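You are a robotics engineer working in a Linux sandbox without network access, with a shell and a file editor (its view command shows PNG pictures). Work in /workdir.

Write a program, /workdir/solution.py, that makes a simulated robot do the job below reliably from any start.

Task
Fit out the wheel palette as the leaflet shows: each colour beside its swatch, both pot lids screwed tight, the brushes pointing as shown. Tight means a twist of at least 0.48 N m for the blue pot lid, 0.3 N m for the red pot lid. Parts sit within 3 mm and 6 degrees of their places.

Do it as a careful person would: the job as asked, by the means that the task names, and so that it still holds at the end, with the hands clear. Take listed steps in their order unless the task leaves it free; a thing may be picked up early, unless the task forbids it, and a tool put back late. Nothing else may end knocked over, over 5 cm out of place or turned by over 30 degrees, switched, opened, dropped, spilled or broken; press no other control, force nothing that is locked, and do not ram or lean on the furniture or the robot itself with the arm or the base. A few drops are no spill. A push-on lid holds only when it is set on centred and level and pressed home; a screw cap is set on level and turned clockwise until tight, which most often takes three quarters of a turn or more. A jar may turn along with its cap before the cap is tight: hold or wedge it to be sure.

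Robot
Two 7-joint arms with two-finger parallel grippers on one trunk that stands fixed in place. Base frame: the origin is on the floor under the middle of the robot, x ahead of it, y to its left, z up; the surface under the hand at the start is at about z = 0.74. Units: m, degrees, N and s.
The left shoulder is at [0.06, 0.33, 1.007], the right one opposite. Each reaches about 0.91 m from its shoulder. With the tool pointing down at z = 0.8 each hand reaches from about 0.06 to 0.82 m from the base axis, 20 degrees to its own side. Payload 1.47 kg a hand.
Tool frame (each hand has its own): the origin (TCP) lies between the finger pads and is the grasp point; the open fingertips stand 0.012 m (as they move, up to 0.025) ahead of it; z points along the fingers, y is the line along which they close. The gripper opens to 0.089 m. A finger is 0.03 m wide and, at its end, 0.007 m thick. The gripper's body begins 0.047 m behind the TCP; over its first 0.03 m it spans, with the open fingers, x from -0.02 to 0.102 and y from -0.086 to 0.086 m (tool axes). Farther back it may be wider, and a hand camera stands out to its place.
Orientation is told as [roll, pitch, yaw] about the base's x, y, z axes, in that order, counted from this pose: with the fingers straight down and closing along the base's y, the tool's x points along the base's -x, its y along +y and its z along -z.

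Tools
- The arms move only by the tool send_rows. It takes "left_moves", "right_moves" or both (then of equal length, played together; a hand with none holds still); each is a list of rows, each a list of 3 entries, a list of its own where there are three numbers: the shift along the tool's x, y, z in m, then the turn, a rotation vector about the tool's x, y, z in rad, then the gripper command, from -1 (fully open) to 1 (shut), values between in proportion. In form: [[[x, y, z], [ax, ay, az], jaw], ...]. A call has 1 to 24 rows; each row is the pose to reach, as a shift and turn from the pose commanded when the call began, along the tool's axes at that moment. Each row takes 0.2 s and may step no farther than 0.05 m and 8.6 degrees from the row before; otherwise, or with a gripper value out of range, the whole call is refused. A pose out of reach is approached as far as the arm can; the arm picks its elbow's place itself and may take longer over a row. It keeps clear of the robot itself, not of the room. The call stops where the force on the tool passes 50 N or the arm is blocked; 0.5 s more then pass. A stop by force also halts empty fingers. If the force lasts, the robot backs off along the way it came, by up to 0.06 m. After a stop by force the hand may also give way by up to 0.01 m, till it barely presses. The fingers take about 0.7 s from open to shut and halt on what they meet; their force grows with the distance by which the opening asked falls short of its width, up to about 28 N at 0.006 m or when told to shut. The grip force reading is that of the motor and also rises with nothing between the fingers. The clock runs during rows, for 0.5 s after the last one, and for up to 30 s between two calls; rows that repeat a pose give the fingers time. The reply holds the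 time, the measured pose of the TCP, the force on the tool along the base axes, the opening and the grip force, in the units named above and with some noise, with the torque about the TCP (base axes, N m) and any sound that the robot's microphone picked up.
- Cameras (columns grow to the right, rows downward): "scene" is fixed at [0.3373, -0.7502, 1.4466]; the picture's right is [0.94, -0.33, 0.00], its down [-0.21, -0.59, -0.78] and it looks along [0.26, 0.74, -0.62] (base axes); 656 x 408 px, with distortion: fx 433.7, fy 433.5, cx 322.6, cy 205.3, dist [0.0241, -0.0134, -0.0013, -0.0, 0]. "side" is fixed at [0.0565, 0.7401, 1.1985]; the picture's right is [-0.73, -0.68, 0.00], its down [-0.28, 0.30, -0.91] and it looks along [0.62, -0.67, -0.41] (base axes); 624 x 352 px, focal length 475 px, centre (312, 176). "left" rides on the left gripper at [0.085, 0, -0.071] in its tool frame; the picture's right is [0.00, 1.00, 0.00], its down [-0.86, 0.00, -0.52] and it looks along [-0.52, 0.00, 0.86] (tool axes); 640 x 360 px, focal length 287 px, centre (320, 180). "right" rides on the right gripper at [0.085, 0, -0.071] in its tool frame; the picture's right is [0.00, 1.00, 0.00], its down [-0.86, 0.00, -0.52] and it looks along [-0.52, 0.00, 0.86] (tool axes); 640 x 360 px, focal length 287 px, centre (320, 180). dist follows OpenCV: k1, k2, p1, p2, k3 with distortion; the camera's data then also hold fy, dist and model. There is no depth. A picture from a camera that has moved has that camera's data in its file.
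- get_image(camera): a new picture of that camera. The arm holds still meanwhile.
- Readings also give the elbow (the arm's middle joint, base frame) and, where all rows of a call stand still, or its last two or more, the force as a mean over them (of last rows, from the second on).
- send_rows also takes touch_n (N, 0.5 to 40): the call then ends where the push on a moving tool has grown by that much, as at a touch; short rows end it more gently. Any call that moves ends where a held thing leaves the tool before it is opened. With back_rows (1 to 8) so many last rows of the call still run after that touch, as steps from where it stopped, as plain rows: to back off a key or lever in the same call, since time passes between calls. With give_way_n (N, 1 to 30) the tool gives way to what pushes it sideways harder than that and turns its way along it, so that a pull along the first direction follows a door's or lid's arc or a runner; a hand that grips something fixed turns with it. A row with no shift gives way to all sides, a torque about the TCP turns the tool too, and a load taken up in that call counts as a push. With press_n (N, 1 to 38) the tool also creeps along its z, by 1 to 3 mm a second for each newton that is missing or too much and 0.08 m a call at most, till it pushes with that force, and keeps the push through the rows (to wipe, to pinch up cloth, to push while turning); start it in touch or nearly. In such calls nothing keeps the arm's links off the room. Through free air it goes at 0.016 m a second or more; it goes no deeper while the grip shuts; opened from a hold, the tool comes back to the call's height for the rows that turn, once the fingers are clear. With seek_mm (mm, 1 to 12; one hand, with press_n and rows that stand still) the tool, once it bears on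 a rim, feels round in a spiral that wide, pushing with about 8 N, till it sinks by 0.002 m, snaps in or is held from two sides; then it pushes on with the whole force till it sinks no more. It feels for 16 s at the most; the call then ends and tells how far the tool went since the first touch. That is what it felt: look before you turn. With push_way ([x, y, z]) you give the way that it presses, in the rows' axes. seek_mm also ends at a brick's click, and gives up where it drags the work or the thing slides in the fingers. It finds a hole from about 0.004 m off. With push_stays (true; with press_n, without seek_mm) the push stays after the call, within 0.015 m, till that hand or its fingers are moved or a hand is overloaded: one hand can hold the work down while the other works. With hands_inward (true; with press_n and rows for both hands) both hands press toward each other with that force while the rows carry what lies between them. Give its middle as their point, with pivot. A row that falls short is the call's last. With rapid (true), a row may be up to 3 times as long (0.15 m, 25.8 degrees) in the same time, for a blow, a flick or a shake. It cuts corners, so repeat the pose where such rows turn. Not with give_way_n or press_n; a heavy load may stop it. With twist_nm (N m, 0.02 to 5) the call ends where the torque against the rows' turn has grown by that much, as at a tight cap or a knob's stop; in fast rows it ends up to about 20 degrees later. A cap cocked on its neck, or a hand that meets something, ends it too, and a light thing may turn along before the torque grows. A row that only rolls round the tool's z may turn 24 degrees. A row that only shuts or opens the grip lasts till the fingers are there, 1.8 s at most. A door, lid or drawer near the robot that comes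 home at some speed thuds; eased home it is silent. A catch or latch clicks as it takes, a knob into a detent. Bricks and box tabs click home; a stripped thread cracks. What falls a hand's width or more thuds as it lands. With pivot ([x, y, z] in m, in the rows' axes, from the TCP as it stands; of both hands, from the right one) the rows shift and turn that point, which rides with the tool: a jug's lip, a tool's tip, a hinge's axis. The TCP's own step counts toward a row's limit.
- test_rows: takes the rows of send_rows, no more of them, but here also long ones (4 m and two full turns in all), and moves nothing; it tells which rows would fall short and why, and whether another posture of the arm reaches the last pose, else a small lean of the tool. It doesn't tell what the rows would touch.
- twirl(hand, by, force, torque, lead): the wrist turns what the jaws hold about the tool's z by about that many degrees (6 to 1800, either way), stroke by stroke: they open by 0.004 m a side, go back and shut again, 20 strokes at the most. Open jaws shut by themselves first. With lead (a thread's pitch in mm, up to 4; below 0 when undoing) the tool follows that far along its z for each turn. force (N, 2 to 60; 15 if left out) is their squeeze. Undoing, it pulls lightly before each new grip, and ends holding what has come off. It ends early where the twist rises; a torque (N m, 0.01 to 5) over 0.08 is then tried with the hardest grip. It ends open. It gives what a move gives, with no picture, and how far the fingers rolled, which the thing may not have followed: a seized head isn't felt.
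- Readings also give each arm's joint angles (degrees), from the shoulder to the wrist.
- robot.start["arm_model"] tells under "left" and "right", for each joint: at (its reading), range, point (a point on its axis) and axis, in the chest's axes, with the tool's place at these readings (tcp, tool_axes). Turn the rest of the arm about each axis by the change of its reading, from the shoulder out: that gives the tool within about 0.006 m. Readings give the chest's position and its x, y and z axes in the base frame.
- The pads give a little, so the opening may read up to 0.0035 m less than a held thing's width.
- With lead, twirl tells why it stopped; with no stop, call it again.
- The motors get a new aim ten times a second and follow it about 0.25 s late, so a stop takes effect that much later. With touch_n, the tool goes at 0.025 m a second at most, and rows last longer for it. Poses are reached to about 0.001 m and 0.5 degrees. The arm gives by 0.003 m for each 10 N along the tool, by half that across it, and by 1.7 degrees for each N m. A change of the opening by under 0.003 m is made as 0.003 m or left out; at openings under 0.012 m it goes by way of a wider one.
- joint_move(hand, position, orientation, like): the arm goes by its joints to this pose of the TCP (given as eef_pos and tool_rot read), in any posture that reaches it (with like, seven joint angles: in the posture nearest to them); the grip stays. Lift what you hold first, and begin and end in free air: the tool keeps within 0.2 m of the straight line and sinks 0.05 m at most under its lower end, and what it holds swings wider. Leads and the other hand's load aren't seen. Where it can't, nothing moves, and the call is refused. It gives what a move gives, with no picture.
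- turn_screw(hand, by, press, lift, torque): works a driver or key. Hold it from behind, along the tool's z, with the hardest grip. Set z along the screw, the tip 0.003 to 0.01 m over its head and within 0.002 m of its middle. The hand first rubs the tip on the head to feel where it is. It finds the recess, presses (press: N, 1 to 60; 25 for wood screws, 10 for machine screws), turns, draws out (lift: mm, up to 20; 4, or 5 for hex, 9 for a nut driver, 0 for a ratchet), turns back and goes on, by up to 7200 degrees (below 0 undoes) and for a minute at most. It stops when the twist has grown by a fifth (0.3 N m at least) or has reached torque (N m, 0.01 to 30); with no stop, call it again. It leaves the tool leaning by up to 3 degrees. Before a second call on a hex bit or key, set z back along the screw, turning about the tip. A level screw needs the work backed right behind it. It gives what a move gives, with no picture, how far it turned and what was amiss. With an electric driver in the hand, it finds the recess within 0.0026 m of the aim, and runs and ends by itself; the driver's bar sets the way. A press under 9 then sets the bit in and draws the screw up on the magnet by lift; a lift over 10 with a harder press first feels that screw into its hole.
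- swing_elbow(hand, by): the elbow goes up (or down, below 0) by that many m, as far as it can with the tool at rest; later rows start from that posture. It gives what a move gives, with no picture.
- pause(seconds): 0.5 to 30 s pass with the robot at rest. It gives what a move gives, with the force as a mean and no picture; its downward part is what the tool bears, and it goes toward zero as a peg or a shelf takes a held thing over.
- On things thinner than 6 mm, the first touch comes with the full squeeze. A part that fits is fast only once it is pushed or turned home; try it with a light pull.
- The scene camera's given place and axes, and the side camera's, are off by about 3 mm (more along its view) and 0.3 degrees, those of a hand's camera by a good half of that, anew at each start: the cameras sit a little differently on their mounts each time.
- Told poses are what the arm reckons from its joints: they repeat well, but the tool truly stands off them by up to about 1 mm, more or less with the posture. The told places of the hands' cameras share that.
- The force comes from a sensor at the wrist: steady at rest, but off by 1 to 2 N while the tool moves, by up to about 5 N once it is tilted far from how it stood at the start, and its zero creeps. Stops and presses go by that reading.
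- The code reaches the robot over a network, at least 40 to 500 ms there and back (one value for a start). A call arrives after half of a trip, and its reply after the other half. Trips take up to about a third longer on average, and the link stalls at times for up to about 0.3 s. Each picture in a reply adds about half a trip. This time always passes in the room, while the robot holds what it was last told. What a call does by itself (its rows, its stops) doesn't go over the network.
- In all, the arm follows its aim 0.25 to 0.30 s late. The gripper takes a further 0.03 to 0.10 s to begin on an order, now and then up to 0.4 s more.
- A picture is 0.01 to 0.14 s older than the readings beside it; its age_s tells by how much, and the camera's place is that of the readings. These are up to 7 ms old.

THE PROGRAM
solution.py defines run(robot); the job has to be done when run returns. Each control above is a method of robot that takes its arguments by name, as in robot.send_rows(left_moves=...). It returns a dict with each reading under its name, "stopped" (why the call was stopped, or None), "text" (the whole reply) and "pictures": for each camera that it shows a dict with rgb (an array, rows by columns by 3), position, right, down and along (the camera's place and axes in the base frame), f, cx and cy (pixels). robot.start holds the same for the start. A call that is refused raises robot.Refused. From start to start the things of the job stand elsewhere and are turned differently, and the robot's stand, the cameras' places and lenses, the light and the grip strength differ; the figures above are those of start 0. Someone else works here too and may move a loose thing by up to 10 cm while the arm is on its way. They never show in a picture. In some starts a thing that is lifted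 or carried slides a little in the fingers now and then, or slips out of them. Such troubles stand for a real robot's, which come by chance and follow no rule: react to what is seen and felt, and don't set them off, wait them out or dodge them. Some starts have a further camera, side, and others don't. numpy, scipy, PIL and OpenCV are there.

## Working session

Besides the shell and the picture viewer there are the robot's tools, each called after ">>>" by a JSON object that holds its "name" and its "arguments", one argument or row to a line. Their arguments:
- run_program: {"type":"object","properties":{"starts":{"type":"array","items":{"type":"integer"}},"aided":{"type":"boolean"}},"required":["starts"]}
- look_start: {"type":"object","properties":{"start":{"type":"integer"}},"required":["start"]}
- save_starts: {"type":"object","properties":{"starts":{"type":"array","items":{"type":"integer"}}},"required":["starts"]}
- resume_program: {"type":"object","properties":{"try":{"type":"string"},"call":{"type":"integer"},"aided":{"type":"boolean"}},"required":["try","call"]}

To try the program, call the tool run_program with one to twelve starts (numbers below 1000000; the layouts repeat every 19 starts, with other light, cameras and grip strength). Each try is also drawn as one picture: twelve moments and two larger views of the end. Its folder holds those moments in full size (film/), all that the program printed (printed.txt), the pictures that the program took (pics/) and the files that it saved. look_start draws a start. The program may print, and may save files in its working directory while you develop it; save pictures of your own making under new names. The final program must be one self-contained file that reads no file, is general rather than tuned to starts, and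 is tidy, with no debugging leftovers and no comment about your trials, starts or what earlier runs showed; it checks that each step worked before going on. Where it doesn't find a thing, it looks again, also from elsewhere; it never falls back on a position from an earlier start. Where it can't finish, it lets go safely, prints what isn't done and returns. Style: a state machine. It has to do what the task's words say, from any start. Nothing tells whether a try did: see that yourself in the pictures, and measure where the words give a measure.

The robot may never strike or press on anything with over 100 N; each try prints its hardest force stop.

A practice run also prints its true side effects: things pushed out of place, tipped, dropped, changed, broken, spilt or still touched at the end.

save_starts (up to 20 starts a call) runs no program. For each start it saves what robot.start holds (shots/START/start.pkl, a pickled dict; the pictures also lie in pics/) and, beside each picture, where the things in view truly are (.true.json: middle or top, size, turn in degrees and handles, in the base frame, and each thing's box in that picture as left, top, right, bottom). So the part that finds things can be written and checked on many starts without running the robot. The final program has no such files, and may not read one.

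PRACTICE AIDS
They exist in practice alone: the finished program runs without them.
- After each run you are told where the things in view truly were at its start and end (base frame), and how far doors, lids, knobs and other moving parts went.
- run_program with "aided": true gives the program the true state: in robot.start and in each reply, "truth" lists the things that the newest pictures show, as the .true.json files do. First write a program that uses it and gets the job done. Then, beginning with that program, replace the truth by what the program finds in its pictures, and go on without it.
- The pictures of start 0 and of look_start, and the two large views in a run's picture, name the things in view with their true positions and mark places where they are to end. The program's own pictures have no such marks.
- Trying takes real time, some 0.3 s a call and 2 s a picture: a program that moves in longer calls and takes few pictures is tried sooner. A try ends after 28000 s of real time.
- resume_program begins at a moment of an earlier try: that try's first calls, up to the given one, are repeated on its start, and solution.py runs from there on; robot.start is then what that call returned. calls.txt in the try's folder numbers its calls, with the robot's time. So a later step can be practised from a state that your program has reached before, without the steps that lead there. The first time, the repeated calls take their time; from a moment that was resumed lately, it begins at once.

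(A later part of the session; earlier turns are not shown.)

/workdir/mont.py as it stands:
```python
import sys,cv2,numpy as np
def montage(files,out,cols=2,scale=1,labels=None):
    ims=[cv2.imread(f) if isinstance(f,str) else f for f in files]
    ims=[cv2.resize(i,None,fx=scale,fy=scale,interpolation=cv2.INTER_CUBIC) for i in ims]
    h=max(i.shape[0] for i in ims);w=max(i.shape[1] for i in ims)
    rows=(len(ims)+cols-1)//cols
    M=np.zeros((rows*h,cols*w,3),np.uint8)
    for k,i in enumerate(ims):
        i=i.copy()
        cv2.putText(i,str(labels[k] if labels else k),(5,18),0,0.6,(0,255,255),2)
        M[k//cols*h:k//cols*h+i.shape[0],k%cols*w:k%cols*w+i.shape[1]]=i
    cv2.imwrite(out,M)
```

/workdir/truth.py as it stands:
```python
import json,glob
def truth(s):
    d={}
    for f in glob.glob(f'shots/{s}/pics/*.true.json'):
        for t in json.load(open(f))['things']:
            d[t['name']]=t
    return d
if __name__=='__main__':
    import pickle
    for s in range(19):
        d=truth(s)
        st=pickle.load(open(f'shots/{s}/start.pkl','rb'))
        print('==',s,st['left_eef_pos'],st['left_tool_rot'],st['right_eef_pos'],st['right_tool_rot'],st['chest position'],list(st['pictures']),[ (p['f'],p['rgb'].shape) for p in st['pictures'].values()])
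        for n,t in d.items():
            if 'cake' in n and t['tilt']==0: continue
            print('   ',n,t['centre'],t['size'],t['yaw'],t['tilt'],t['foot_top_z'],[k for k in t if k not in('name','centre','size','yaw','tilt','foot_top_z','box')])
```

```bash
cd /workdir && cat src/f_job.py src/z_dbg.py build.py tr.sh ds.py
```

```text
# ---------------------------------------------------------------------------- the job

TOUCH = 5.0               # N, at which a descent ends
SQUEEZE = 0.007           # how much narrower than a part the fingers are told to close
MOST_ATTEMPTS = 12        # for each part
TWIST_MARGIN = 0.13       # N m over the least twist that counts as tight
LID_STIFFNESS = 0.06      # N m for each degree, once a lid bears on its pot


class State(enum.Enum):
    FIND_PALETTE = "find_palette"
    SURVEY = "survey"
    CHOOSE = "choose"
    SEARCH = "search"
    PLAN = "plan"
    APPROACH = "approach"
    GRASP = "grasp"
    CARRY = "carry"
    ALIGN = "align"
    SEAT = "seat"
    SET_ASIDE = "set_aside"
    RELEASE = "release"
    CHECK = "check"
    SCREW = "screw"
    INSPECT = "inspect"
    FINISH = "finish"
    DONE = "done"


class Job:
    """The state machine: each state is a method that gives the next state."""

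    def __init__(self, robot):
        self.arms = Arm(robot, "left"), Arm(robot, "right")
        self.arm = self.arms[0]       # the arm at work; the other one is parked
        self.world = World()
        self.part = None              # the part in work
        self.transfer = None
        self.held = None              # its pose in the tool's frame while it is held
        self.wobble = LOCKED          # how unsure its tilt in the fingers is
        self.views = []
        self.inspections = 0

    # Motions

    def travel(self, goal, opening=None):
        """Go up, and on to the goal or, if that is low, to a safe height over it."""
        arm = self.arm
        relief = self.world.relief(without=None if self.held is None else self.part)
        points = [gripper_points(width, 0.0) for width in (arm.width, opening or arm.width)]
        if self.held is not None:
            points.append(apply(self.held, self.part.shape.hull))

        def lift(poses):
            return lift_for(poses, np.vstack(points), relief, self.world.table)

        end = raised(goal, lift([goal]))
        if lift([arm.aim]) > 0.001 and not np.allclose(arm.aim[:2], goal[:2]):
            if not arm.move(raised(arm.aim, lift([arm.aim]))):
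                return False
        if opening and not np.allclose(arm.aim[:2], goal[:2]):
            arm.opening = opening
        extra = 0.0 if np.allclose(arm.aim[:2], goal[:2]) else lift(arm.path(end, 0.012))
        if extra > 0.002 and not (arm.move(raised(arm.aim, extra)) and arm.move(raised(end, extra))):
            return False
        return arm.settle_at(end)

    def park(self):
        self.travel(self.arm.compose((0.3, 0.6 * self.arm.sign, 1.0), 45))

    def use(self, arm):
        if arm is not self.arm:
            self.park()
            self.arm = arm

    def look_from(self, pose):
        self.travel(pose, None if self.held is not None else FULL_OPENING)
        return self.arm.look()

    def look_around(self, point, rolls, height):
        return [self.look_from(self.arm.viewpoint(point, roll, height)) for roll in rolls]

    def sweep(self):
        """Pictures of the palette and of the table on both sides of it, by both hands."""
        centre, views = self.world.palette[:3, 3], []
        for arm in sorted(self.arms, key=lambda arm: arm is not self.arm):
            self.use(arm)
            views += self.look_around(centre, (250, 140, 35), self.world.table + 0.155)
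            for ahead, aside, roll in ((-0.18, 0.2, 50), (-0.15, 0.4, 50), (0.04, 0.38, 90), (0.04, 0.24, 90)):
                point = centre + (ahead, arm.sign * aside, 0.0)
                views += self.look_around(point, (roll,), self.world.table + 0.22)
        return views

    def whole_table(self):
        centre = (self.world.palette if self.world.mat is None else self.world.mat)[:2, 3]
        return centre - (0.36, 0.52), centre + (0.24, 0.52)

    def holds(self):
        return abs(self.arm.width - self.part.shape.grip_width) < 0.004

    def height_over(self, pose):
        return self.arm.pose[2, 3] - pose[2, 3]

    def lost(self):
        """The part is no longer in the fingers; it is looked for under the hand."""
        note('LOST', self.part.name)  # dbg
        self.part.pose, self.held = self.arm.pose @ self.held, None
        self.arm.set_opening(self.part.shape.grip_width + PLACE_PLAY)
        return State.SEARCH

    # States

    def find_palette(self):
        """Look down on the table from one place after another until the palette shows."""
        world, views = self.world, []
        for arm in self.arms[::-1] if self.held is None else (self.arm,):
            self.use(arm)
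            for x, y, roll in ((0.46, 0.08, 35), (0.52, -0.05, 80), (0.5, 0.25, 60), (0.38, 0.05, 80)):
                views.append(self.look_from(arm.compose((x, arm.sign * y, world.table + 0.23), roll)))
                pose = find_palette(views, world.table + MAT_THICKNESS + PLATE_THICKNESS)
                if pose is None:
                    continue
                first, world.palette, self.views = world.palette is None, pose, views
                for part in world.parts:
                    if part.seated:
                        part.pose, part.views = world.goal(part), []
                return State.SURVEY if first else State.CHOOSE if self.held is None else State.CARRY
        return State.FINISH

    def survey(self):
        """Set the cameras right on the palette, then find the mat and all parts."""
        world, views = self.world, self.views + self.sweep()
        world.palette, quality = calibrate(world.palette, views, world.relief())
        world.mat = find_mat(views, world.table + MAT_THICKNESS, world.relief())
        note('calibrated', quality, world.palette[:3, 3], bearing(world.palette[:3, 0]), [(a.lens.mount[:3, 3] * 1e3, rotation_of(a.lens.mount)) for a in self.arms])  # dbg
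        update_parts(world, views, *self.whole_table(), on_plate=False)
        return State.CHOOSE

    def choose(self):
        """Take up the next part of the earliest step, from the far side of the palette to the near."""
        waiting = [part for part in self.world.parts if not part.done and part.attempts < MOST_ATTEMPTS]
        pots = {part.colour for part in self.world.parts if part.shape is POT and part.done}
        waiting = [part for part in waiting if part.shape is not LID or part.colour in pots]
        if not waiting:
            return State.INSPECT
        self.part = part = min(waiting, key=lambda part: (part.step, part.attempts // 6, -self.world.goal(part)[0, 3]))
        part.attempts += 1
        return State.SEARCH if part.pose is None else State.SCREW if part.seated else State.PLAN

    def search(self):
        """Look again around the part's last pose, and failing that over the whole table."""
        world, part = self.world, self.part
        if part.pose is not None:
            centre, part.pose = part.middle, None
            views = self.look_around(centre * (1, 1, 0) + UP * world.table, (50, 150), world.table + 0.18)
            if world.palette is not None and self.palette_moved(views):
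                return State.FIND_PALETTE
            update_parts(world, views, centre[:2] - 0.17, centre[:2] + 0.17, on_plate=True)
        if part.pose is None:
            update_parts(world, self.sweep(), *self.whole_table(), on_plate=True)
        if part.pose is None:
            part.attempts += MOST_ATTEMPTS // 3
        return State.CHOOSE

    def palette_moved(self, views):
        wheel = apply(self.world.palette, HUB + circle(0.05, count=12))
        showing = [view for view in views if view.shows(wheel).mean() > 0.7]
        return bool(showing) and local_palette(self.world, showing) is None

    def plan(self):
        self.transfer = plan_part(sorted(self.arms, key=lambda arm: arm is not self.arm), self.world, self.part)
        return State.APPROACH if self.transfer else State.SEARCH

    def approach(self):
        """Hover over the part, see that it is still there and aim the grasp anew."""
        world, part, transfer = self.world, self.part, self.transfer
        self.use(transfer.arm)
        self.travel(transfer.pick, part.shape.grip_width + PICK_PLAY)
        view, relief = self.arm.look(), world.relief(without=part)
        if not is_at(world, part, part.pose, [view]):
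            return State.SEARCH
        views = [view] + part.views[:3]
        part.pose, part.views = match_part(part, part.pose, views, relief, world.relief(bare=True))[0], views
        check_truth(self, 'sighted')  # dbg
        self.transfer = plan_transfer([self.arm], part.shape, part.pose, transfer.goal, relief)
        if self.transfer is None:
            return State.CHOOSE
        self.transfer.final = transfer.final
        note('   plan', self.arm.side, transfer.final, round(self.transfer.cost, 1), [round(angle_between(p[:3, 2], -UP)) for p in (self.transfer.pick, self.transfer.place)])  # dbg
        return State.GRASP

    def grasp(self):
        arm, part, pick = self.arm, self.part, self.transfer.pick
        if not self.travel(pick, part.shape.grip_width + PICK_PLAY):
            return State.CHOOSE
        arm.move(pick, 0.02, touch_n=TOUCH)
        if self.height_over(pick) > 0.002:
            return State.SEARCH
        arm.set_opening(part.shape.grip_width - SQUEEZE)
        if not self.holds():
            arm.set_opening(part.shape.grip_width + PICK_PLAY)
            return State.SEARCH
        lag = (arm.pose - pick)[:3, 3]
        self.held = np.linalg.inv(shift(*lag - pick[:3, 1] * dot(lag, pick[:3, 1])) @ pick) @ part.pose
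        self.wobble = 3.0 if tilt_of(part.shape, part.pose) > 3 else LOCKED
        self.world.put(part, None)
        return State.CARRY

    def carry(self):
        world, part, transfer = self.world, self.part, self.transfer
        if transfer.final:
            transfer.goal = world.goal(part)
        arrived = self.travel(transfer.place)
        if not self.holds():
            return self.lost()
        return State.ALIGN if arrived or not transfer.final else State.SET_ASIDE

    def align(self):
        """See in one picture how the part lies in the fingers and where its seat is."""
        world, part, arm, transfer = self.world, self.part, self.arm, self.transfer
        view = arm.look()
        part.pose = fit_held(part.shape, view.tool @ self.held, view, self.wobble)
        self.held = np.linalg.inv(view.tool) @ part.pose
        check_truth(self, 'held')  # dbg
        if transfer.final:
            palette = local_palette(world, [view])
            if palette is None:
                part.attempts += 1
                return State.FIND_PALETTE if part.attempts < MOST_ATTEMPTS else State.SET_ASIDE
            transfer.goal = world.goal(part, palette)
        place = place_for(arm, part.shape, self.held, transfer.goal, world.relief(without=part))
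        if place is None:
            return State.SET_ASIDE
        transfer.place = place
        near = np.hypot(*(place - arm.aim)[:2, 3]) < 0.015 and np.linalg.norm(difference(arm.aim, place)[1]) < 8
        part.attempts += not near
        return State.SEAT if near or part.attempts > MOST_ATTEMPTS else State.CARRY

    def seat(self):
        """Lower the part until it bears; if that is on the rim, feel round for the seat."""
        arm, part, place = self.arm, self.part, self.transfer.place
        depth = part.depth if self.transfer.final else 0.0
        self.travel(place)
        if arm.move(raised(place, depth + 0.003), 0.02, touch_n=TOUCH):
            arm.move(raised(place, -0.005), 0.002, touch_n=TOUCH)
        play = min(0.003, 0.55 * part.depth)
        note('   gap', round(self.height_over(place) * 1e3, 1))  # dbg
        if self.holds() and self.transfer.final and play < self.height_over(place) < depth + 0.003:
            arm.follow([arm.aim] * 3, press_n=8, seek_mm=3, push_way=(-UP @ arm.aim[:3, :3]).tolist())
            note('   seek gap', round(self.height_over(place) * 1e3, 1), np.round((arm.pose - place)[:2, 3] * 1e3, 1))  # dbg
        if not self.holds():
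            return self.lost()
        if self.height_over(place) < (play if self.transfer.final else 0.008):
            return State.RELEASE
        part.attempts += 1
        return State.SET_ASIDE if part.attempts % 4 == 0 or part.attempts > MOST_ATTEMPTS else State.CARRY

    def set_aside(self):
        """Aim for a free spot, from which the part can be taken anew."""
        world, part, arm = self.world, self.part, self.arm
        relief, now = world.relief(without=part), arm.aim @ self.held
        spots = free_spots(world, part, relief, (now[:3, 3],))
        for spot in spots:
            place = place_for(arm, part.shape, self.held, spot, relief)
            if place is not None:
                self.transfer = Transfer(arm, None, place, spot, 0.0, False)
                return State.CARRY
        spot = spots[0] if spots else now
        spot = resting(part.shape, shift(*(spot - now)[:2, 3]) @ now, relief.height(spot[:3, 3]))
        self.travel(spot @ np.linalg.inv(self.held))
        arm.move(raised(spot @ np.linalg.inv(self.held), -0.005), 0.004, touch_n=TOUCH)
        self.transfer = Transfer(arm, None, arm.aim, spot, 0.0, False)
        return State.RELEASE

    def release(self):
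        self.arm.set_opening(self.part.shape.grip_width + PLACE_PLAY)
        self.part.pose, self.held = self.transfer.goal, None
        return State.CHECK if self.transfer.final else State.CHOOSE

    def check(self):
        """See from above that the part sits in its place."""
        world, part = self.world, self.part
        self.travel(self.arm.aim)
        self.arm.set_opening(FULL_OPENING)
        view = self.arm.look()
        goal = world.goal(part, local_palette(world, [view]))
        if not is_at(world, part, goal, [view]):
            return State.SEARCH
        world.put(part, goal, [view])
        check_truth(self, 'placed')  # dbg
        return State.CHOOSE

    def screw(self):
        """Turn the lid clockwise, stroke by stroke, until it takes the twist asked for."""
        world, lid = self.world, self.part
        stroke = plan_stroke(self.arms, lid, world.relief(without=lid))
        if stroke is None:
            return State.CHOOSE
        arm, start, span = stroke
        self.use(arm)
        axis, target, wide = lid.pose[:3, 3], lid.torque + TWIST_MARGIN, LID.grip_width + PICK_PLAY
        top = raised(start, world.palette[2, 3] + LID_LOOSE - axis[2])

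        def pose(angle, turned):
            return raised(about(axis, turn(-UP * angle)) @ top, -min(lid.depth, THREAD_PITCH * turned / 360))

        self.travel(start, wide)
        arm.move(start, 0.02, touch_n=TOUCH)
        if self.height_over(start) > 0.002:
            return State.SEARCH
        while lid.turned < 900:
            zero, before, angle, twist = arm.twist_about(axis), lid.turned, 0.0, 0.0
            arm.set_opening(LID.grip_width - SQUEEZE)
            if not self.holds():
                arm.set_opening(wide)
                return State.SEARCH
            creeps = 0
            while angle < span - 2 + 14 * bool(creeps) and twist < target and creeps < 10:
                if twist < 0.12:
                    angles = np.arange(angle + 3, span + 1, 3)[:ROWS_PER_CALL]
                    arm.follow([pose(a, before + a) for a in angles], twist_nm=0.1)
                else:
                    creeps += 1
                    a = angle + np.clip((target + 0.02 - twist) / LID_STIFFNESS, 1.0, 3.0)
                    arm.follow([pose(a, before + a)])
                angle = -rotation_of(arm.aim @ np.linalg.inv(top))[2]
                twist = arm.twist_about(axis) - zero
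                lid.turned, lid.twist = before + angle, max(lid.twist, twist - 0.03)
                note('   screw', round(lid.turned), round(twist, 2))  # dbg
            arm.set_opening(wide)
            if twist >= target or creeps >= 10:
                break
            arm.follow([pose(a, lid.turned) for a in np.linspace(angle, 0, int(angle / 7.5) + 2)[1:]])
        lid.pose = world.goal(lid)
        return State.CHECK

    def inspect(self):
        """Look the whole palette over once more; what has left its place is taken up again."""
        world = self.world
        self.inspections += 1
        views = self.look_around(world.palette[:3, 3], (40, 130, 220), world.table + 0.2)
        if self.palette_moved(views):
            return State.FIND_PALETTE if self.inspections < 3 else State.FINISH
        update_parts(world, views, world.palette[:2, 3] - 0.22, world.palette[:2, 3] + 0.22, on_plate=True)
        unfinished = any(not part.done and part.attempts < MOST_ATTEMPTS for part in world.parts)
        return State.CHOOSE if unfinished and self.inspections < 3 else State.FINISH

    def finish(self):
        if self.held is not None:
            return State.SET_ASIDE
        self.park()
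        missing = [part.name for part in self.world.parts if not part.done]
        print("Not done: " + ", ".join(missing) if missing else "The palette is fitted out.")
        return State.DONE


def run(robot):
    job, state = Job(robot), State.FIND_PALETTE
    while state is not State.DONE:
        note(state.name, job.part.name if job.part else '')  # dbg
        state = getattr(job, state.value)()

import pickle as _pickle
_LOG = open('trace.txt', 'w')
_REC = []


def trace(arm, batch, options):
    r = arm.reply
    s = arm.side
    miss, tw = difference(batch[-1], arm.pose)
    st, bend, roll = arm.posture(arm.pose)
    j = r[s + '_joint angles']
    extra = {k: v for k, v in r.items() if not (k.startswith(('left', 'right', 'chest', 'stopped')) or k in ('text', 'time_s', 'pictures', 'truth'))}
    print(f"  {r['time_s']:7.1f} {s[0]} n{len(batch)} {r[s+'_eef_pos']} {r[s+'_tool_rot']} miss {np.round((arm.pose-batch[-1])[:3,3]*1e3,1)} {np.linalg.norm(tw):.1f} F{r[s+'_ft_force']} M{r[s+'_moment']} w{r[s+'_width']} {r[s+'_finger_force']} st{st:.3f} j6 {j[5]}/{bend:.0f} j7 {j[6]}/{roll-180:.0f} j5 {j[4]}",
          options or '', (r['stopped'] or '')[:150], extra or '', file=_LOG, flush=True)


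def record(arm, picture, reply):
    T = reply.get('truth') or []
    _TRUTH.clear()
    _TRUTH.update({t['name']: t for t in (T['things'] if isinstance(T, dict) else T)})
    _REC.append(dict(side=arm.side, pose=arm.pose, width=arm.width, truth=dict(_TRUTH), mount=arm.lens.mount.copy(), cam={k: v for k, v in picture.items() if k != 'rgb'}))
    print('  picture', len(_REC) - 1, arm.side, file=_LOG, flush=True)
    _pickle.dump(_REC, open('views.pkl', 'wb'))


def note(*a):
    print(*a, file=_LOG, flush=True)


_TRUTH = {}
_NAME = {'tape roll': 'masking tape roll', 'blue pot': 'blue water pot', 'red pot': 'red water pot'}


def check_truth(job, tag):
    part = job.part
    t = _TRUTH.get(_NAME.get(part.name, part.name.replace('cake', 'colour cake')))
    if t and part.pose is not None:
        note('   TRUTH', tag, part.name, np.round((part.middle - t['centre']) * 1e3, 1), 'tilt', round(tilt_of(part.shape, part.pose)), t['tilt'], 'yaw', round(bearing(part.pose[:3, 0]) % 90, 1), round(t['yaw'] % 90, 1))
import sys,glob,re
final='--final' in sys.argv
extra=[a for a in sys.argv[1:] if not a.startswith('--')]
files=sorted(glob.glob('/workdir/src/[a-y]_*.py'))
txt=''.join(open(f).read() for f in files)
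if final:
    txt=''.join(l for l in txt.splitlines(True) if not l.rstrip().endswith('# dbg'))
else:
    open('/workdir/lib.py','w').write(txt+'\n\ndef trace(*a): pass\ndef record(*a): pass\ndef check_truth(*a): pass\ndef note(*a):\n    if VERBOSE: print(*a)\nVERBOSE=[]\n')
    txt+=open('/workdir/src/z_dbg.py').read()
for e in extra: txt+='\n'+open(e).read()
if '--lib' not in sys.argv: open('/workdir/solution.py','w').write(txt.rstrip()+'\n')
compile(txt,'s','exec'); print(len(txt.splitlines()),'lines')
#!/bin/bash
grep -v '^ *[0-9.]* [lr] n\|picture\|  seed\|flat' $1/trace.txt | sed 's/np.float64//g; s/array//g; s/np\.//g; s/  */ /g; s/[][()]//g' | cut -c1-200 | tr '\n' '|' | sed 's/|\([A-Z]\)/\n\1/g' | grep -v '^\(CHOOSE\|PLAN\|RELEASE\|GRASP\|CARRY\)[a-z ]*$' | cut -c1-${2:-330}
import pickle,glob,cv2,numpy as np
from lib import *
from truth import truth
np.set_printoptions(precision=4,suppress=True,linewidth=200)
RUNS={int(r.split('start')[1]):r for r in glob.glob('runs/01[01]_start*')}
def views_of(run,idx=None,lenses=None):
    rec=pickle.load(open(run+'/views.pkl','rb'))
    f=sorted([x for x in glob.glob(run+'/pics/*.png') if '/000_' not in x],key=lambda x:int(x.split('/')[-1].split('_')[0]))
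    lenses=lenses or {'left':Lens(),'right':Lens()}
    out=[]
    for k in (range(len(rec)) if idx is None else idx):
        r=rec[k]; p=dict(r['cam'],rgb=cv2.imread(f[k])[:,:,::-1].copy())
        v=View(p,lenses[r['side']],r['pose'],r['width']); v.k=k; v.side=r['side']; out.append(v)
    return out
def bgr(im,g=150): return np.clip(im[...,::-1]*g,0,255).astype(np.uint8).copy()
def yaw(p): return np.degrees(np.arctan2(p[1,0],p[0,0]))
def overlay(v,shape,pose,relief,size=110,zoom=3,g=170):
    c=v.project(apply(pose,shape.middle))
    im=cv2.getRectSubPix(bgr(v.image,g),(size,size),tuple(map(float,c))); im=cv2.resize(im,None,fx=zoom,fy=zoom,interpolation=cv2.INTER_CUBIC)
    e=v.outline(shape.edges,pose,relief,shape.contains)
    for q in v.project(apply(pose,e[:,:3])):
        q=(q-c+(size-1)/2+0.5)*zoom-0.5; cv2.circle(im,tuple(np.round(q*8).astype(int)),8,(0,255,0),-1,cv2.LINE_AA,3)
    return im
def setup(s):
    pal,mat,ls=pickle.load(open(f'v/cal{s}.pkl','rb'))
    V=views_of(RUNS[s],lenses=dict(left=ls[0],right=ls[1])); W=World(); W.palette=pal; W.mat=mat
    return V,W,truth(s),{p.name:p for p in W.parts}
import re
def load_run(run):
    """lazy views with the mounts of the run"""
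    rec=pickle.load(open(run+'/views.pkl','rb'))
    f=sorted([x for x in glob.glob(run+'/pics/*.png') if '/000_' not in x],key=lambda x:int(x.split('/')[-1].split('_')[0]))
    lenses={'left':Lens(),'right':Lens()}
    for r in rec: lenses[r['side']].mount=r['mount']
    def get(k):
        r=rec[k]; p=dict(r['cam'],rgb=cv2.imread(f[k])[:,:,::-1].copy())
        v=View(p,lenses[r['side']],r['pose'],r['width']); v.k=k; v.side=r['side']; v.truth=r.get('truth'); v.file=f[k]; v.width=r['width']; return v
    for side in lenses:
        get([k for k,r in enumerate(rec) if r['side']==side][0])
    ctx={}; st=''
    for l in open(run+'/trace.txt'):
        if l[:1].isupper(): st=l.strip()
        m=re.match(r'\s+picture (\d+)',l)
        if m: ctx[int(m.group(1))]=st
    return get,ctx,lenses
```

View /workdir/start0/pics/000_scene.png

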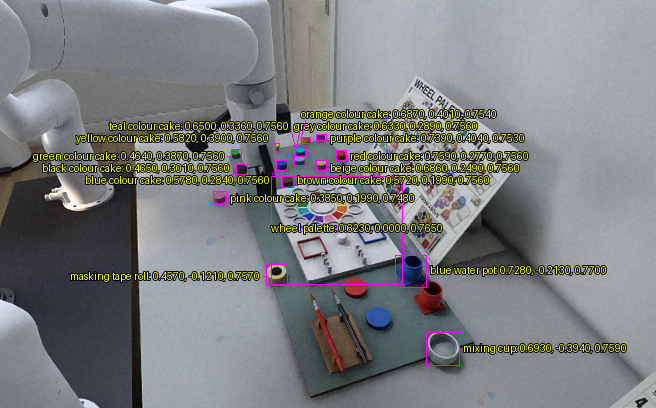

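```bash
cd /workdir && ./tr.sh runs/012_start0 260 | sed -n 1,110p
```

```text
FIND_PALETTE |palette score 0.7395579814910889
SURVEY |mat 0.11714427173137665 0.60172456442449|calibrated 0.7707621553402415  6.23124415e-01 -4.67049118e-04 7.62032263e-01 -89.90830488422002 -0.63132023, -2.02577278, -3.62452523,  0.01877668, -0.04103518, -0.04461888,  1.5030684 , -0.15172309, | found red
APPROACH yellow cake| is_at yellow cake 0.7  0. 0.7 -0.1 0.9| TRUTH sighted yellow cake  0.6 -1.6 0.  tilt 0 0 yaw 0.0 56.0| plan left True 1.6 0, 0
ALIGN yellow cake| held 0.46,  1. , 0. , -0.1,  0., 0., -0. 0.8,  4.8, -0.1, -3.8, -0. , -0.7, -0. | TRUTH held yellow cake  2.2 2.2 -3.1 tilt 1 0 yaw 60.1 26.0| palette 0.87 -0.1 -0.3 0.05
SEAT yellow cake| gap 2.3
CHECK yellow cake| palette 0.86  0.2 -0.3 0.04| is_at yellow cake 0.73 -0.1 -0.5 -0.2 1.2| TRUTH placed yellow cake  0.2 -0.6 0.  tilt 0 0 yaw 0.1 25.0
APPROACH orange cake| is_at orange cake 0.64  0.2 0.1 -0.2 0.6| TRUTH sighted orange cake  1.8 -0.6 -0.1 tilt 31 28 yaw 85.5 58.0| plan left True 3.5 26, 5
ALIGN orange cake| held 0.67, -0.2, -0.1, -0.1,  0. , 0.4, -0.  0.85,  1.7, -0.2, -3.3,  0. , 1.3, -0. | TRUTH held orange cake -0.7 1.8 -3.6 tilt 1 3 yaw 20.2 82.0| palette 0.82  0.2 -0.5 0.08
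SEAT orange cake| gap 2.0
CHECK orange cake| palette 0.82  0.3 -0.6 0.07| is_at orange cake 0.71  0.5 -0.3 -0.2 1.0| TRUTH placed orange cake  0.3 -1.3 0.  tilt 0 0 yaw 0.2 83.0
APPROACH red cake| is_at red cake 0.6 -0.5 -0.3 -0.4 1.1| TRUTH sighted red cake  1. -0.1 0.  tilt 0 0 yaw 0.0 69.0| plan left True 1.7 5, 5
ALIGN red cake| held 0.65,  1.3, 0. , -0.1,  0., 0., -0. 0.87,  4.1, -0.1, -2.8, -0. , -0.5, -0. | TRUTH held red cake  4.3 0.5 -3.4 tilt 1 0 yaw 75.1 54.0| palette 0.81 0.1 0.2 -0.09
SEAT red cake| gap 2.7
CHECK red cake| palette 0.78 -0. 0.3 -0.11| is_at red cake 0.74  0. -0.1 -0.2 1.3| TRUTH placed red cake  0.6 -0.1 0.  tilt 0 0 yaw 90.0 52.0
APPROACH pink cake| is_at pink cake 0.81 -0.3 -0.2 0.2 0.5| TRUTH sighted pink cake 0.9 0. 0.  tilt 0 0 yaw 90.0 89.0| plan right True 0.1 0, 0
ALIGN pink cake| held 0.81, -0.5, 0.1, -0.2,  0., 0., -0. 0.83,  0.4, 0.1, -1.2,  0. , -0.4, -0. | TRUTH held pink cake -0.2 -0.4 0.2 tilt 0 0 yaw 0.1 89.0| palette 0.81 -0.5 0.7 -0.01
SEAT pink cake| gap -0.1
CHECK pink cake| palette 0.69 -0.6 0.4 -0.1| is_at pink cake 0.75 0.5 0.2 0.3 0.1| TRUTH placed pink cake -0.5 -0. 0.  tilt 0 0 yaw 90.0 89.0
APPROACH purple cake| is_at purple cake 0.64  0.4 -0.2 -0.2 0.6| TRUTH sighted purple cake  1. -0.1 -0.8 tilt 24 23 yaw 0.4 80.0| plan left True 2.6 24, 0
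ALIGN purple cake| held 0.74,  1. , 0. , -0.1,  0. , -0.2, 0.  0.86,  2.8, 0.1, -1.8,  0. , -1.3, 0. | TRUTH held purple cake  2.3 0.4 -2.4 tilt 2 1 yaw 20.1 9.0| palette 0.8 0.3 0.2 -0.04
SEAT purple cake| gap 3.5| seek gap -2.4 1.9 0.6
CHECK purple cake| palette 0.76 0.4 0.2 -0.08| is_at purple cake 0.74 -0.1 -0.5 0.  1.3| TRUTH placed purple cake  1.1 -0.1 0.  tilt 0 0 yaw 0.0 9.0
APPROACH blue cake| is_at blue cake 0.75 -0. -0.3 -0.1 0.9| TRUTH sighted blue cake  0.9 -0.7 0.  tilt 0 0 yaw 90.0 86.0| plan left True 0.1 0, 0
ALIGN blue cake| held 0.46,  0.4, -0. , -0.1,  0., -0., -0. 0.85,  4.1, -0.2, -4.5, -0. , -0.8, -0. | TRUTH held blue cake -1.3 3.6 -4.4 tilt 1 0 yaw 25.1 22.0| palette 0.84  0.3 -0.2 0.03
ALIGN blue cake| held 0.91, -0.4, 0. , 0.1,  0., -0., -0. 0.92, -1.1, -0. , 0.8,  0. , 0.2, -0. | TRUTH held blue cake -1.8 2.7 -4.4 tilt 0 1 yaw 40.1 37.0| palette 0.83  0.5 -0.2 0.07
SEAT blue cake| gap 1.4
CHECK blue cake| palette 0.83  0.4 -0.2 0.07| is_at blue cake 0.77 -0.1 -0.1 -0.2 1.2| TRUTH placed blue cake  0.6 -0.4 0.  tilt 0 0 yaw 0.2 46.0
APPROACH green cake| is_at green cake 0.68 -0.2 0.2 -0.3 1.4| TRUTH sighted green cake  0.7 -0.7 0.  tilt 0 0 yaw 0.0 13.0| plan left True 0.0 0, 0
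ALIGN green cake| held 0.44,  1.4, 0. , -0. ,  0., 0., -0. 0.8,  4.7, -0.2, -3.9, -0. , -0.3, -0. | TRUTH held green cake  1.9 3.2 -3.5 tilt 1 0 yaw 55.0 67.0| palette 0.79  0.7 -0.1 -0.01
SEAT green cake| gap 2.1
CHECK green cake| palette 0.78  1. -0.3 -0.02| is_at green cake 0.71 -0.2 -0.3 -0.2 1.2| TRUTH placed green cake  1.1 -0.3 0.  tilt 0 0 yaw 0.1 68.0
APPROACH teal cake| is_at teal cake 0.79 -0.2 -0.3 -0.1 1.2| TRUTH sighted teal cake  0.5 -1. 0.  tilt 0 0 yaw 0.0 66.0| plan left True 0.1 0, 0
ALIGN teal cake| held 0.48,  1. , 0. , -0.1,  0., 0., -0. 0.78,  4.1, -0.2, -3.5, -0. , -0.8, 0. | TRUTH held teal cake  0.7 2.7 -3.8 tilt 1 0 yaw 80.3 57.0| palette 0.77  0.7 -0.3 -0.03
ALIGN teal cake| held 0.89, -0.1, -0. , -0.1,  0., -0., -0. 0.91,  0.2, 0. , -0.3,  0. , -0.4, 0. | TRUTH held teal cake  0.2 3.1 -3.5 tilt 0 1 yaw 90.0 66.0| palette 0.8  0.2 -0.1 -0.02
SEAT teal cake| gap 2.3
CHECK teal cake| palette 0.8  0.5 -0.1 -0.04| is_at teal cake 0.78 -0.4 0.2 -0.2 1.1| TRUTH placed teal cake  0.6 -0.7 0.  tilt 0 0 yaw 0.1 60.0
APPROACH black cake| is_at black cake 0.6 -0.2 0.8 -0.2 0.8| TRUTH sighted black cake  0.6 -0.8 0.  tilt 0 0 yaw 0.0 49.0| plan left True 0.0 0, 0
ALIGN black cake| held 0.57,  0.3, 0. , -0.1, 0., 0., 0. 0.85,  3.6, -0.2, -3.5, -0. , -1.4, 0. | TRUTH held black cake  1.5 3. -3.9 tilt 1 0 yaw 85.0 44.0| palette 0.84  0.1 -0.2 0.02
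ALIGN black cake| held 0.9, -0.1, -0.1, -0.1, -0., 0., -0. 0.9,  0.3, -0.1, -0.5, -0. , -0.1, -0. | TRUTH held black cake  0.5 2.6 -3.1 tilt 0 1 yaw 5.1 54.0| palette 0.86  0. -0.5 -0.02
SEAT black cake| gap 2.2
CHECK black cake| palette 0.85  0. -0.3 -0.01| is_at black cake 0.84  0.7 0.1 -0.3 1.5| TRUTH placed black cake -0.1 -0.1 0.  tilt 0 0 yaw 0.1 54.0
APPROACH grey cake| is_at grey cake 0.69 -0.1 0.1 0.  1.2| TRUTH sighted grey cake  0.7 -0.4 0.  tilt 0 0 yaw 90.0 0.0| plan left True 0.1 0, 0
ALIGN grey cake| held 0.63, -0.3, -0. , -0.2,  0., 0., -0. 0.88,  2.2, -0.2, -2.9,  0. , -0.8, -0. | TRUTH held grey cake -0.2 1.9 -2.4 tilt 1 0 yaw 24.9 24.0| palette 0.87  0.4 -0.3 0.01
SEAT grey cake| gap 3.0| seek gap -2.7 -0.4 3.3
CHECK grey cake| palette 0.86  0.4 -0.4 0.01| is_at grey cake 0.8 0.9 0.3 0.  1.3| TRUTH placed grey cake -0.2 -1. 0.  tilt 0 0 yaw 0.1 29.0
APPROACH brown cake| is_at brown cake 0.69  0.1 -0.2 -0.3 1.3| TRUTH sighted brown cake  0.6 -0.6 0.  tilt 0 0 yaw 0.0 35.0| plan left True 0.1 0, 0
ALIGN brown cake| held 0.53,  0.5, -0. , -0. , -0., 0., 0. 0.68,  4.1, -0.2, -3.4, -0. , -0.9, 0. | TRUTH held brown cake  4. 1. -3.1 tilt 1 0 yaw 45.2 80.0| palette 0.76  0.5 -0.8 -0.08
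SEAT brown cake| gap 2.4
CHECK brown cake| palette 0.77  0.5 -0.4 -0.07| is_at brown cake 0.73 -0.4 0.2 -0.1 1.2| TRUTH placed brown cake  0.5 -0.9 0.  tilt 0 0 yaw 0.0 80.0
APPROACH beige cake| is_at beige cake 0.79 -0.2 -0.6 0.2 1.4| TRUTH sighted beige cake  0.8 -0.4 0.  tilt 0 0 yaw 90.0 62.0| plan left True 0.0 0, 0
ALIGN beige cake| held 0.53,  0.8, -0.1, -0. ,  0., 0., -0. 0.72,  3.7, -0.2, -2.8, -0. , -0.4, -0. | TRUTH held beige cake  2.3 2. -3.1 tilt 1 0 yaw 65.3 38.0| palette 0.79  0.9 -0.1 -0.04
SEAT beige cake| gap 3.3| seek gap -2.6 1.1 3. 
CHECK beige cake| palette 0.77  0.8 -0.2 -0.04| is_at beige cake 0.8 -0.4 0.1 0.1 1.0| TRUTH placed beige cake  1.3 -0.8 0.  tilt 0 0 yaw 0.0 38.0
APPROACH mixing cup| is_at mixing cup 0.67 -0.9 0.7 0.3 0.5| TRUTH sighted mixing cup  0.3 -0.4 0.  tilt 0 0 yaw 0.0 23.0| plan right True 0.1 0, 0
ALIGN mixing cup| held 0.67, 0.2, 0. , 0.3,  0., 0., -0. 0.68, -0.1, 0. , 0.6, 0. , 0.2, 0. | TRUTH held mixing cup  0.4 -0.7 0.2 tilt 0 1 yaw 40.1 63.0| palette 0.76 -0.3 0.4 0.01
SEAT mixing cup| gap 0.6
CHECK mixing cup| palette 0.69 -0.3 0.4 0.0| is_at mixing cup 0.6 0.2 0.1 0.2 0.1| TRUTH placed mixing cup -0.2 -0. 0.  tilt 0 0 yaw 0.1 63.0
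APPROACH blue pot| is_at blue pot 0.81 -1.4 1.6 -0.3 0.5| TRUTH sighted blue pot  0.2 -0.7 0.5 tilt 0 0 yaw 0.5 0.0| plan right True 0.2 0, 0
ALIGN blue pot| held 0.78, -0.2, -0.1, 0. , -0. , -0. , 0.9 0.81,  0.4, -0. , -0.3,  0. , -0.7, -0.3| TRUTH held blue pot -0. -0.6 0.5 tilt 0 0 yaw 1.2 0.0| palette 0.89 1.2 0.3 -0.1
SEAT blue pot| gap 7.7| seek gap 4.8 1.1 0. 
SET_ASIDE blue pot
ALIGN blue pot| held 0.5,  1.6, -0. , 0.3,  0. , -0. , -1.7 0.6,  5.8, -0.1, -2.3,  0. , -0.2, -3.3| TRUTH held blue pot  1.1 -6. -3.3 tilt 1 4 yaw 86.6 85.0
SEAT blue pot| gap -2.4
APPROACH blue pot| is_at blue pot 0.31 -0.3 1.5 -0.1 0.7
SEARCH blue pot| is_at green cake 0.74 0.3 1. 0.1 0.7| is_at blue cake 0.75 0.4 1.7 0.1 0.5| is_at tape roll 0.72 0.3 0.5 0.6 0.2| found blue pot  0.3927, -0.0556, 0.7625, 0, 0.64, False_
APPROACH blue pot| is_at blue pot 0.81  0.2 -0.2 -0.4 0.6| TRUTH sighted blue pot -0.4 -0.6 0.5 tilt 0 0 yaw 87.6 88.0| plan right True 0.2 0, 0
ALIGN blue pot| held 0.61, -0.3, 0.1, -0.1, -0. , -0. , 0.6 0.69,  1.3, 0.2, -1.1,  0. , -1.3, -1.5| TRUTH held blue pot -0.3 -0.5 -0.3 tilt 0 0 yaw 0.9 1.0| palette 0.9 0.7 0.7 -0.18
SEAT blue pot| gap 8.0| seek gap -0.1 -2.8 0.4
CHECK blue pot| palette 0.72 -0.2 0.4 -0.09| is_at blue pot 0.78 -0.7 0.2 0.1 0.4| TRUTH placed blue pot  0.9 -0. 0.5 tilt 0 0 yaw 0.0 0.0
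APPROACH red pot| is_at red pot 0.83 -1.2 -0.5 -0.6 0.2| plan right True 0.1 0, 0
ALIGN red pot| held 0.71,  0.1, 0.1, -0.1, -0. , -0. , 0.1 0.79,  0.7, 0.2, -0.5, -0. , -0.7, -1.1| palette 0.81 -0.5 0.4 -0.05
SEAT red pot| gap -0.1
CHECK red pot| palette 0.75 -0.2 0.4 -0.15| is_at red pot 0.8 -0.1 -0.2 -0.  0.2
APPROACH blue lid| is_at blue lid 0.77  0.4 0.6 -0.2 0.8| plan right True 2.1 0, 0
ALIGN blue lid| held 0.64,  0. , 0.2, -0.2,  0., 0., -0. 0.7, -0.2, 0.1, 0.3,  0. , 1.7, -0. | palette 0.72 1.3 0.1 -0.24
SEAT blue lid| gap 3.4| seek gap -0.3 -3.6 -0.6
CHECK blue lid| palette 0.73  0.4 -0.  -0.31| is_at blue lid 0.65 -2. -0. -0.1 0.4
SCREW blue lid| screw 60 0.03| screw 120 0.05| screw 180 0.02| screw 240 0.04| screw 300 0.04| screw 360 0.05| screw 420 0.04| screw 480 0.04| screw 515 -0.03| screw 518 0.0| screw 520 -0.01| screw 523 -0.01| screw 525 0.0| screw 526 0.0| screw 527 -0.01| scre
CHECK blue lid| palette 0.88 -0.8 0.1 -0.17| is_at blue lid 0.72 -0.1 0.6 -0.6 0.5
APPROACH red lid| is_at red lid 0.75  0.1 0.6 -0.2 0.5| plan right True 1.5 0, 0
ALIGN red lid| held 0.76, -0. , 0. , -0.3, -0., 0., -0. 0.8, -0.1, -0. , 0.1,  0. , 1.6, -0. | palette 0.76 -0.4 0.4 -0.05
SEAT red lid| gap -0.5
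CHECK red lid| palette 0.82 -0.3 0.4 -0.02| is_at red lid 0.78 -0.7 0.8 -0.3 0.3
SCREW red lid| screw 60 0.01| screw 120 0.01| screw 180 0.04| screw 240 0.03| screw 300 0.04| screw 360 0.04| screw 420 0.03| screw 480 0.05| screw 521 0.01| screw 523 -0.0| screw 526 0.0| screw 529 0.0| screw 531 0.01| screw 533 0.0| screw 536 0.0| screw 538 
SEARCH red lid| palette 0.12 -0.2 0.5 -0.01
FIND_PALETTE red lid|palette score 0.748652994632721
SCREW red lid| screw 719 0.01| screw 719 0.05| screw 719 0.03| screw 719 0.01| screw 720 0.01| screw 720 0.01| screw 720 0.01| screw 720 0.01| screw 720 -0.0| screw 720 -0.0| screw 721 -0.0| screw 721 -0.01| screw 721 0.04| screw 721 -0.0| screw 722 0.01| scre
SEARCH red lid| palette 0.12 0.3 1.  -0.07
FIND_PALETTE red lid|palette score 0.6732332110404968
SCREW red lid| screw 839 0.04| screw 839 -0.01| screw 840 0.11| screw 840 0.0| screw 841 0.1| screw 841 0.0| screw 842 0.08| screw 842 0.03| screw 843 0.11| screw 843 0.16| screw 846 1.05
CHECK red lid| palette 0.7 -1.6 -0.5 -0.0| is_at red lid 0.44 -1.7 0.1 -0.4 0.9
APPROACH tape roll| is_at tape roll 0.64 0.2 2.1 0.7 0.2| TRUTH sighted tape roll -0.8 -0.6 0.  tilt 0 0 yaw 90.0 7.0| plan right True 0.0 0, 0
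ALIGN tape roll| held 0.45, -0.9, -0.1, 0.3, 0., 0., 0. 0.77, -2.2, -0.1, 2.4,  0. , -0.5, 0. | TRUTH held tape roll -0.9 1.5 2.  tilt 1 0 yaw 85.7 3.0| palette 0.81 -2.2 -0.6 -0.02
SEAT tape roll| gap 2.3
CHECK tape roll| palette 0.77 -1.9 -0.6 0.0| is_at tape roll 0.64  0.1 -0.5 0.6 0.3| TRUTH placed tape roll -0.8 1.2 0.  tilt 0 0 yaw 75.6 4.0
APPROACH red brush| is_at red brush 0.61  0.4 -1.5 -0.1 1.1| plan right True 0.4 1, 0
ALIGN red brush| held 0.6, -0.4, -0.3, 0. , 0., 0., 0. 0.75,  3. , -0.2, -2.8, -0. , -9.6, 0. | palette 0.82 -1.8 -0.3 0.14
ALIGN red brush| held 0.67, -0. , -0.1, 0. , -0., 0., 0. 0.65, -0.5, -0.1, 2.2, 0. , 0.5, 0. | palette 0.84 -1.8 -0.2 0.09
SEAT red brush| gap -2.6
CHECK red brush| palette 0.86 -1.7 -0.3 0.06| is_at red brush 0.58  0.6 -0.9 -0.  1.3
APPROACH black brush| is_at black brush 0.74 -0.2 -0.6 0.  0.7| plan right True 0.4 0, 0
ALIGN black brush| held 0.52,  0.1, -0.1, -0.1, -0., -0., 0. 0.73,  2.3, -0.2, -7.9, 0. , 1.4, 0. | palette 0.69 -1.8 -0.1 0.12
SEAT black brush| gap -4.8
CHECK black brush| palette 0.62 -2. -0.1 0.14| is_at black brush 0.51 -0. 0.2 -0.3 0.8
INSPECT black brush| palette 0.81 -1.6 -1.  0.09| is_at pink cake 0.8 -1.5 -0.8 0.2 0.6| is_at red cake 0.76 -1.2 -0.4 -0.1 0.3| is_at orange cake 0.75 -1.9 -0.8 -0.1 0.3| is_at yellow cake 0.76 -2.1 -0.7 -0.2 0.2| is_at green cake 0.79 -1.8 -1.7 -0.1 0.8| is_
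SEARCH blue pot| is_at pink cake 0.76 -1.4 -1.3 -0.2 0.4| is_at red cake 0.71 -1.2 -1.5 -0.3 1.3| is_at orange cake 0.72 -1.2 -1.4 -0.4 0.5| is_at yellow cake 0.78 -1.4 -1.7 -0.3 0.1| is_at green cake 0.57 -1. -1.3 -0.5 0.9| is_at teal cake 0.49 -0.5 -1.3 -0.1
SEARCH red pot| is_at pink cake 0.75 -1.3 -1.1 -0.2 0.4| is_at red cake 0.68 -0.6 -1.1 -0.1 1.4| is_at orange cake 0.72 -1. -1.5 -0.4 0.5| is_at yellow cake 0.76 -1.3 -1.6 -0.2 0.2| is_at green cake 0.56 -0.7 -1.4 -0.5 0.9| is_at teal cake 0.47 0.3 0.1 0.  0.2
SEARCH blue pot| is_at pink cake 0.7 -1.5 -1.3 -0.1 0.4| is_at red cake 0.67 -1.3 -1.4 -0.1 1.3| is_at orange cake 0.67 -0.8 -1.6 -0.6 0.4| is_at yellow cake 0.69 -1.4 -1.9 -0.3 0.2| is_at green cake 0.56 -0.7 -1.5 -0.4 1.0| is_at teal cake 0.47 -0.1 -0.5 -0.1
SEARCH red pot| is_at pink cake 0.74 -1.3 -1.1 -0.2 0.4| is_at red cake 0.64 -0.9 -1.1 -0.1 1.3| is_at orange cake 0.7 -1.1 -1.5 -0.5 0.4| is_at yellow cake 0.72 -1.3 -1.6 -0.3 0.2| is_at green cake 0.55 -0.9 -1.5 -0.5 0.9| is_at teal cake 0.46 -0.1 -0.1 -0.  
SEARCH red pot| is_at pink cake 0.76 -1.3 -1.3 -0.2 0.4| is_at red cake 0.68 -0.9 -1.3 -0.1 1.2| is_at orange cake 0.68 -1. -1.4 -0.6 0.4| is_at yellow cake 0.72 -1.2 -1.7 -0.3 0.2| is_at green cake 0.59 -0.9 -1.6 -0.5 1.0| is_at teal cake 0.44 -0.1 -0.3 -0.1 
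```

```bash
cd /workdir && ls runs/ runs/012_start0 | head -60; cat t8.py t9.py t7.py
```

```text
runs/:
002_start0
003_start0
004_start0
005_start0
006_start0
009_start0
010_start2
010_start8
011_start0
011_start11
011_start12
011_start13
011_start16
011_start17
011_start20
011_start23
011_start28
011_start44
012_start0
012_start3

runs/012_start0:
calls.txt
film
film.png
pics
printed.txt
solution.py
trace.txt
views.pkl
from ds import *
import sys
from scipy.optimize import least_squares
def retone(v,mode):
    im=cv2.GaussianBlur(v.image,(0,0),0.7)
    if mode=='log': return
    if mode=='max':
        N=cv2.blur(cv2.dilate(im,np.ones((9,9),np.uint8)),(3,3))*0.8+0.12
        v.slopes=[cv2.Sobel(im,-1,1-k,k,scale=0.125)/N for k in (0,1)]
    if mode=='lin':
        im=im**2.2
        N=cv2.blur(cv2.dilate(im,np.ones((9,9),np.uint8)),(3,3))*1.3+0.05
        v.slopes=[cv2.Sobel(im,-1,1-k,k,scale=0.125)/N for k in (0,1)]
for run in ('runs/012_start0','runs/012_start3'):
  for mode in ('log','max','lin'):
    get,ctx,L=load_run(run)
    S=[get(k) for k,c in ctx.items() if c.startswith(('FIND_PALETTE','SURVEY')) and k<17]
    for v in S: retone(v,mode)
    for l in L.values(): l.mount=np.eye(4)
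    W=World(); W.palette=find_palette(S[:1],0.762)
    W.palette,q=calibrate(W.palette,S,W.relief())
    print(run,mode,round(q,2),W.palette[:3,3],round(yaw(W.palette),2),[(s,np.round(l.mount[:3,3]*1e3,1),np.round(rotation_of(l.mount),2)) for s,l in L.items()])
    out={'left':[],'right':[]}
    for k,c in ctx.items():
        if c.startswith('ALIGN') and 'cake' in c:
            v=get(k); retone(v,mode); t=v.truth.get(c[6:].replace('cake','colour cake'))
            if not t: continue
            pose=shift(*t['centre'])@shift(*-CAKE.middle)
            across=unit(v.tool[:3,1]*(1,1,0)); axes=np.eye(4); axes[:3,:3]=np.column_stack([np.cross(across,UP),across,UP])
            p,q=fit_part(CAKE,pose,[v],OPEN_VIEW,(0.01,0.01,0.01,2,2,LOCKED),(4,3,3,2,1.5),axes)
            out[v.side].append(((p-pose)[:3,3]@axes[:3,:3]*1e3).round(1))
    for s,o in out.items():
        if o: print('    ',s,len(o),np.mean(o,0).round(1),np.std(o,0).round(1),np.array(o)[:,2])
from ds import *
import sys,lib
def recal(run):
    get,ctx,L=load_run(run)
    S=[get(k) for k,c in ctx.items() if c.startswith(('FIND_PALETTE','SURVEY')) and k<17]
    for l in L.values(): l.mount=np.eye(4)
    W=World(); W.palette=find_palette(S[:1],0.762)
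    W.palette,q=calibrate(W.palette,S,W.relief()); W.mat=find_mat(S,0.748,W.relief())
    return get,ctx,L,W,S
def pal_dims(W,S):
    # residuals by edge group
    G={}
    for v in S:
        rel=W.relief()
        pose,_=fit(palette_edges,W.palette,[v],rel,on_level(0.001,0.1),(3,2,1.5))
        e=v.outline(palette_edges,pose,rel)
        if len(e)<100: continue
        P,g,o,d=v.match(e,pose,2)
        left=np.cross(UP,e[:,3:6]); gl=dot(g,left@pose[:3,:3].T)
        r=np.hypot(*(e[:,:2]-HUB[:2]).T)
        grp=np.where(r>0.07,np.where(e[:,2]>0.004,'sock top','sock foot'),np.where(abs(r-0.038)<2e-4,'inner',np.where(abs(r-0.0625)<2e-4,'outer','side')))
        m=o/gl*e[:,6]  # toward the bright side
        for k in set(grp): G.setdefault(k,[]).extend(m[(grp==k)&(d>0.6)&(abs(gl)>600)])
    return {str(k):round(float(np.median(x))*1e3,2) for k,x in sorted(G.items())}
if __name__=='__main__':
  for run in ('runs/012_start0','runs/012_start3'):
    get,ctx,L,W,S=recal(run); print(run,pal_dims(W,S))
  for s,run in sorted(RUNS.items()):
    V=views_of(run,[4,12,0,1,2,3,5,6,7,8,9,10,11,13,14,15]); W=World(); T=truth(s)
    W.palette=find_palette(V[:2],0.762); W.palette,q=calibrate(W.palette,V,W.relief()); W.mat=find_mat(V,W.table+0.008,W.relief())
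    pickle.dump((W.palette,W.mat,[v.lens for v in V[:2]]),open(f'v/cal{s}.pkl','wb'))
    print(s,round(q,2),((W.palette[:2,3]-T['wheel palette']['centre'][:2])*1e3).round(1),round(yaw(W.palette),2),[(v.lens.mount[:3,3]*1e3).round(1) for v in V[:2]],pal_dims(W,V))
from ds import *
import mont
get,ctx,L=load_run('runs/012_start0')
ims=[]
for k,c in ctx.items():
    if c in('ALIGN yellow cake','ALIGN pink cake','ALIGN green cake','ALIGN red cake'):
        v=get(k); t=v.truth[c[6:].replace('cake','colour cake')]
        pose=shift(*t['centre'])@shift(*-CAKE.middle)
        print(c,v.side,apply(np.linalg.inv(v.tool),t['centre']),v.width)
        ims.append(overlay(v,CAKE,pose,OPEN_VIEW,size=130,zoom=4))
mont.montage(ims,'v/a.png',cols=2)
```

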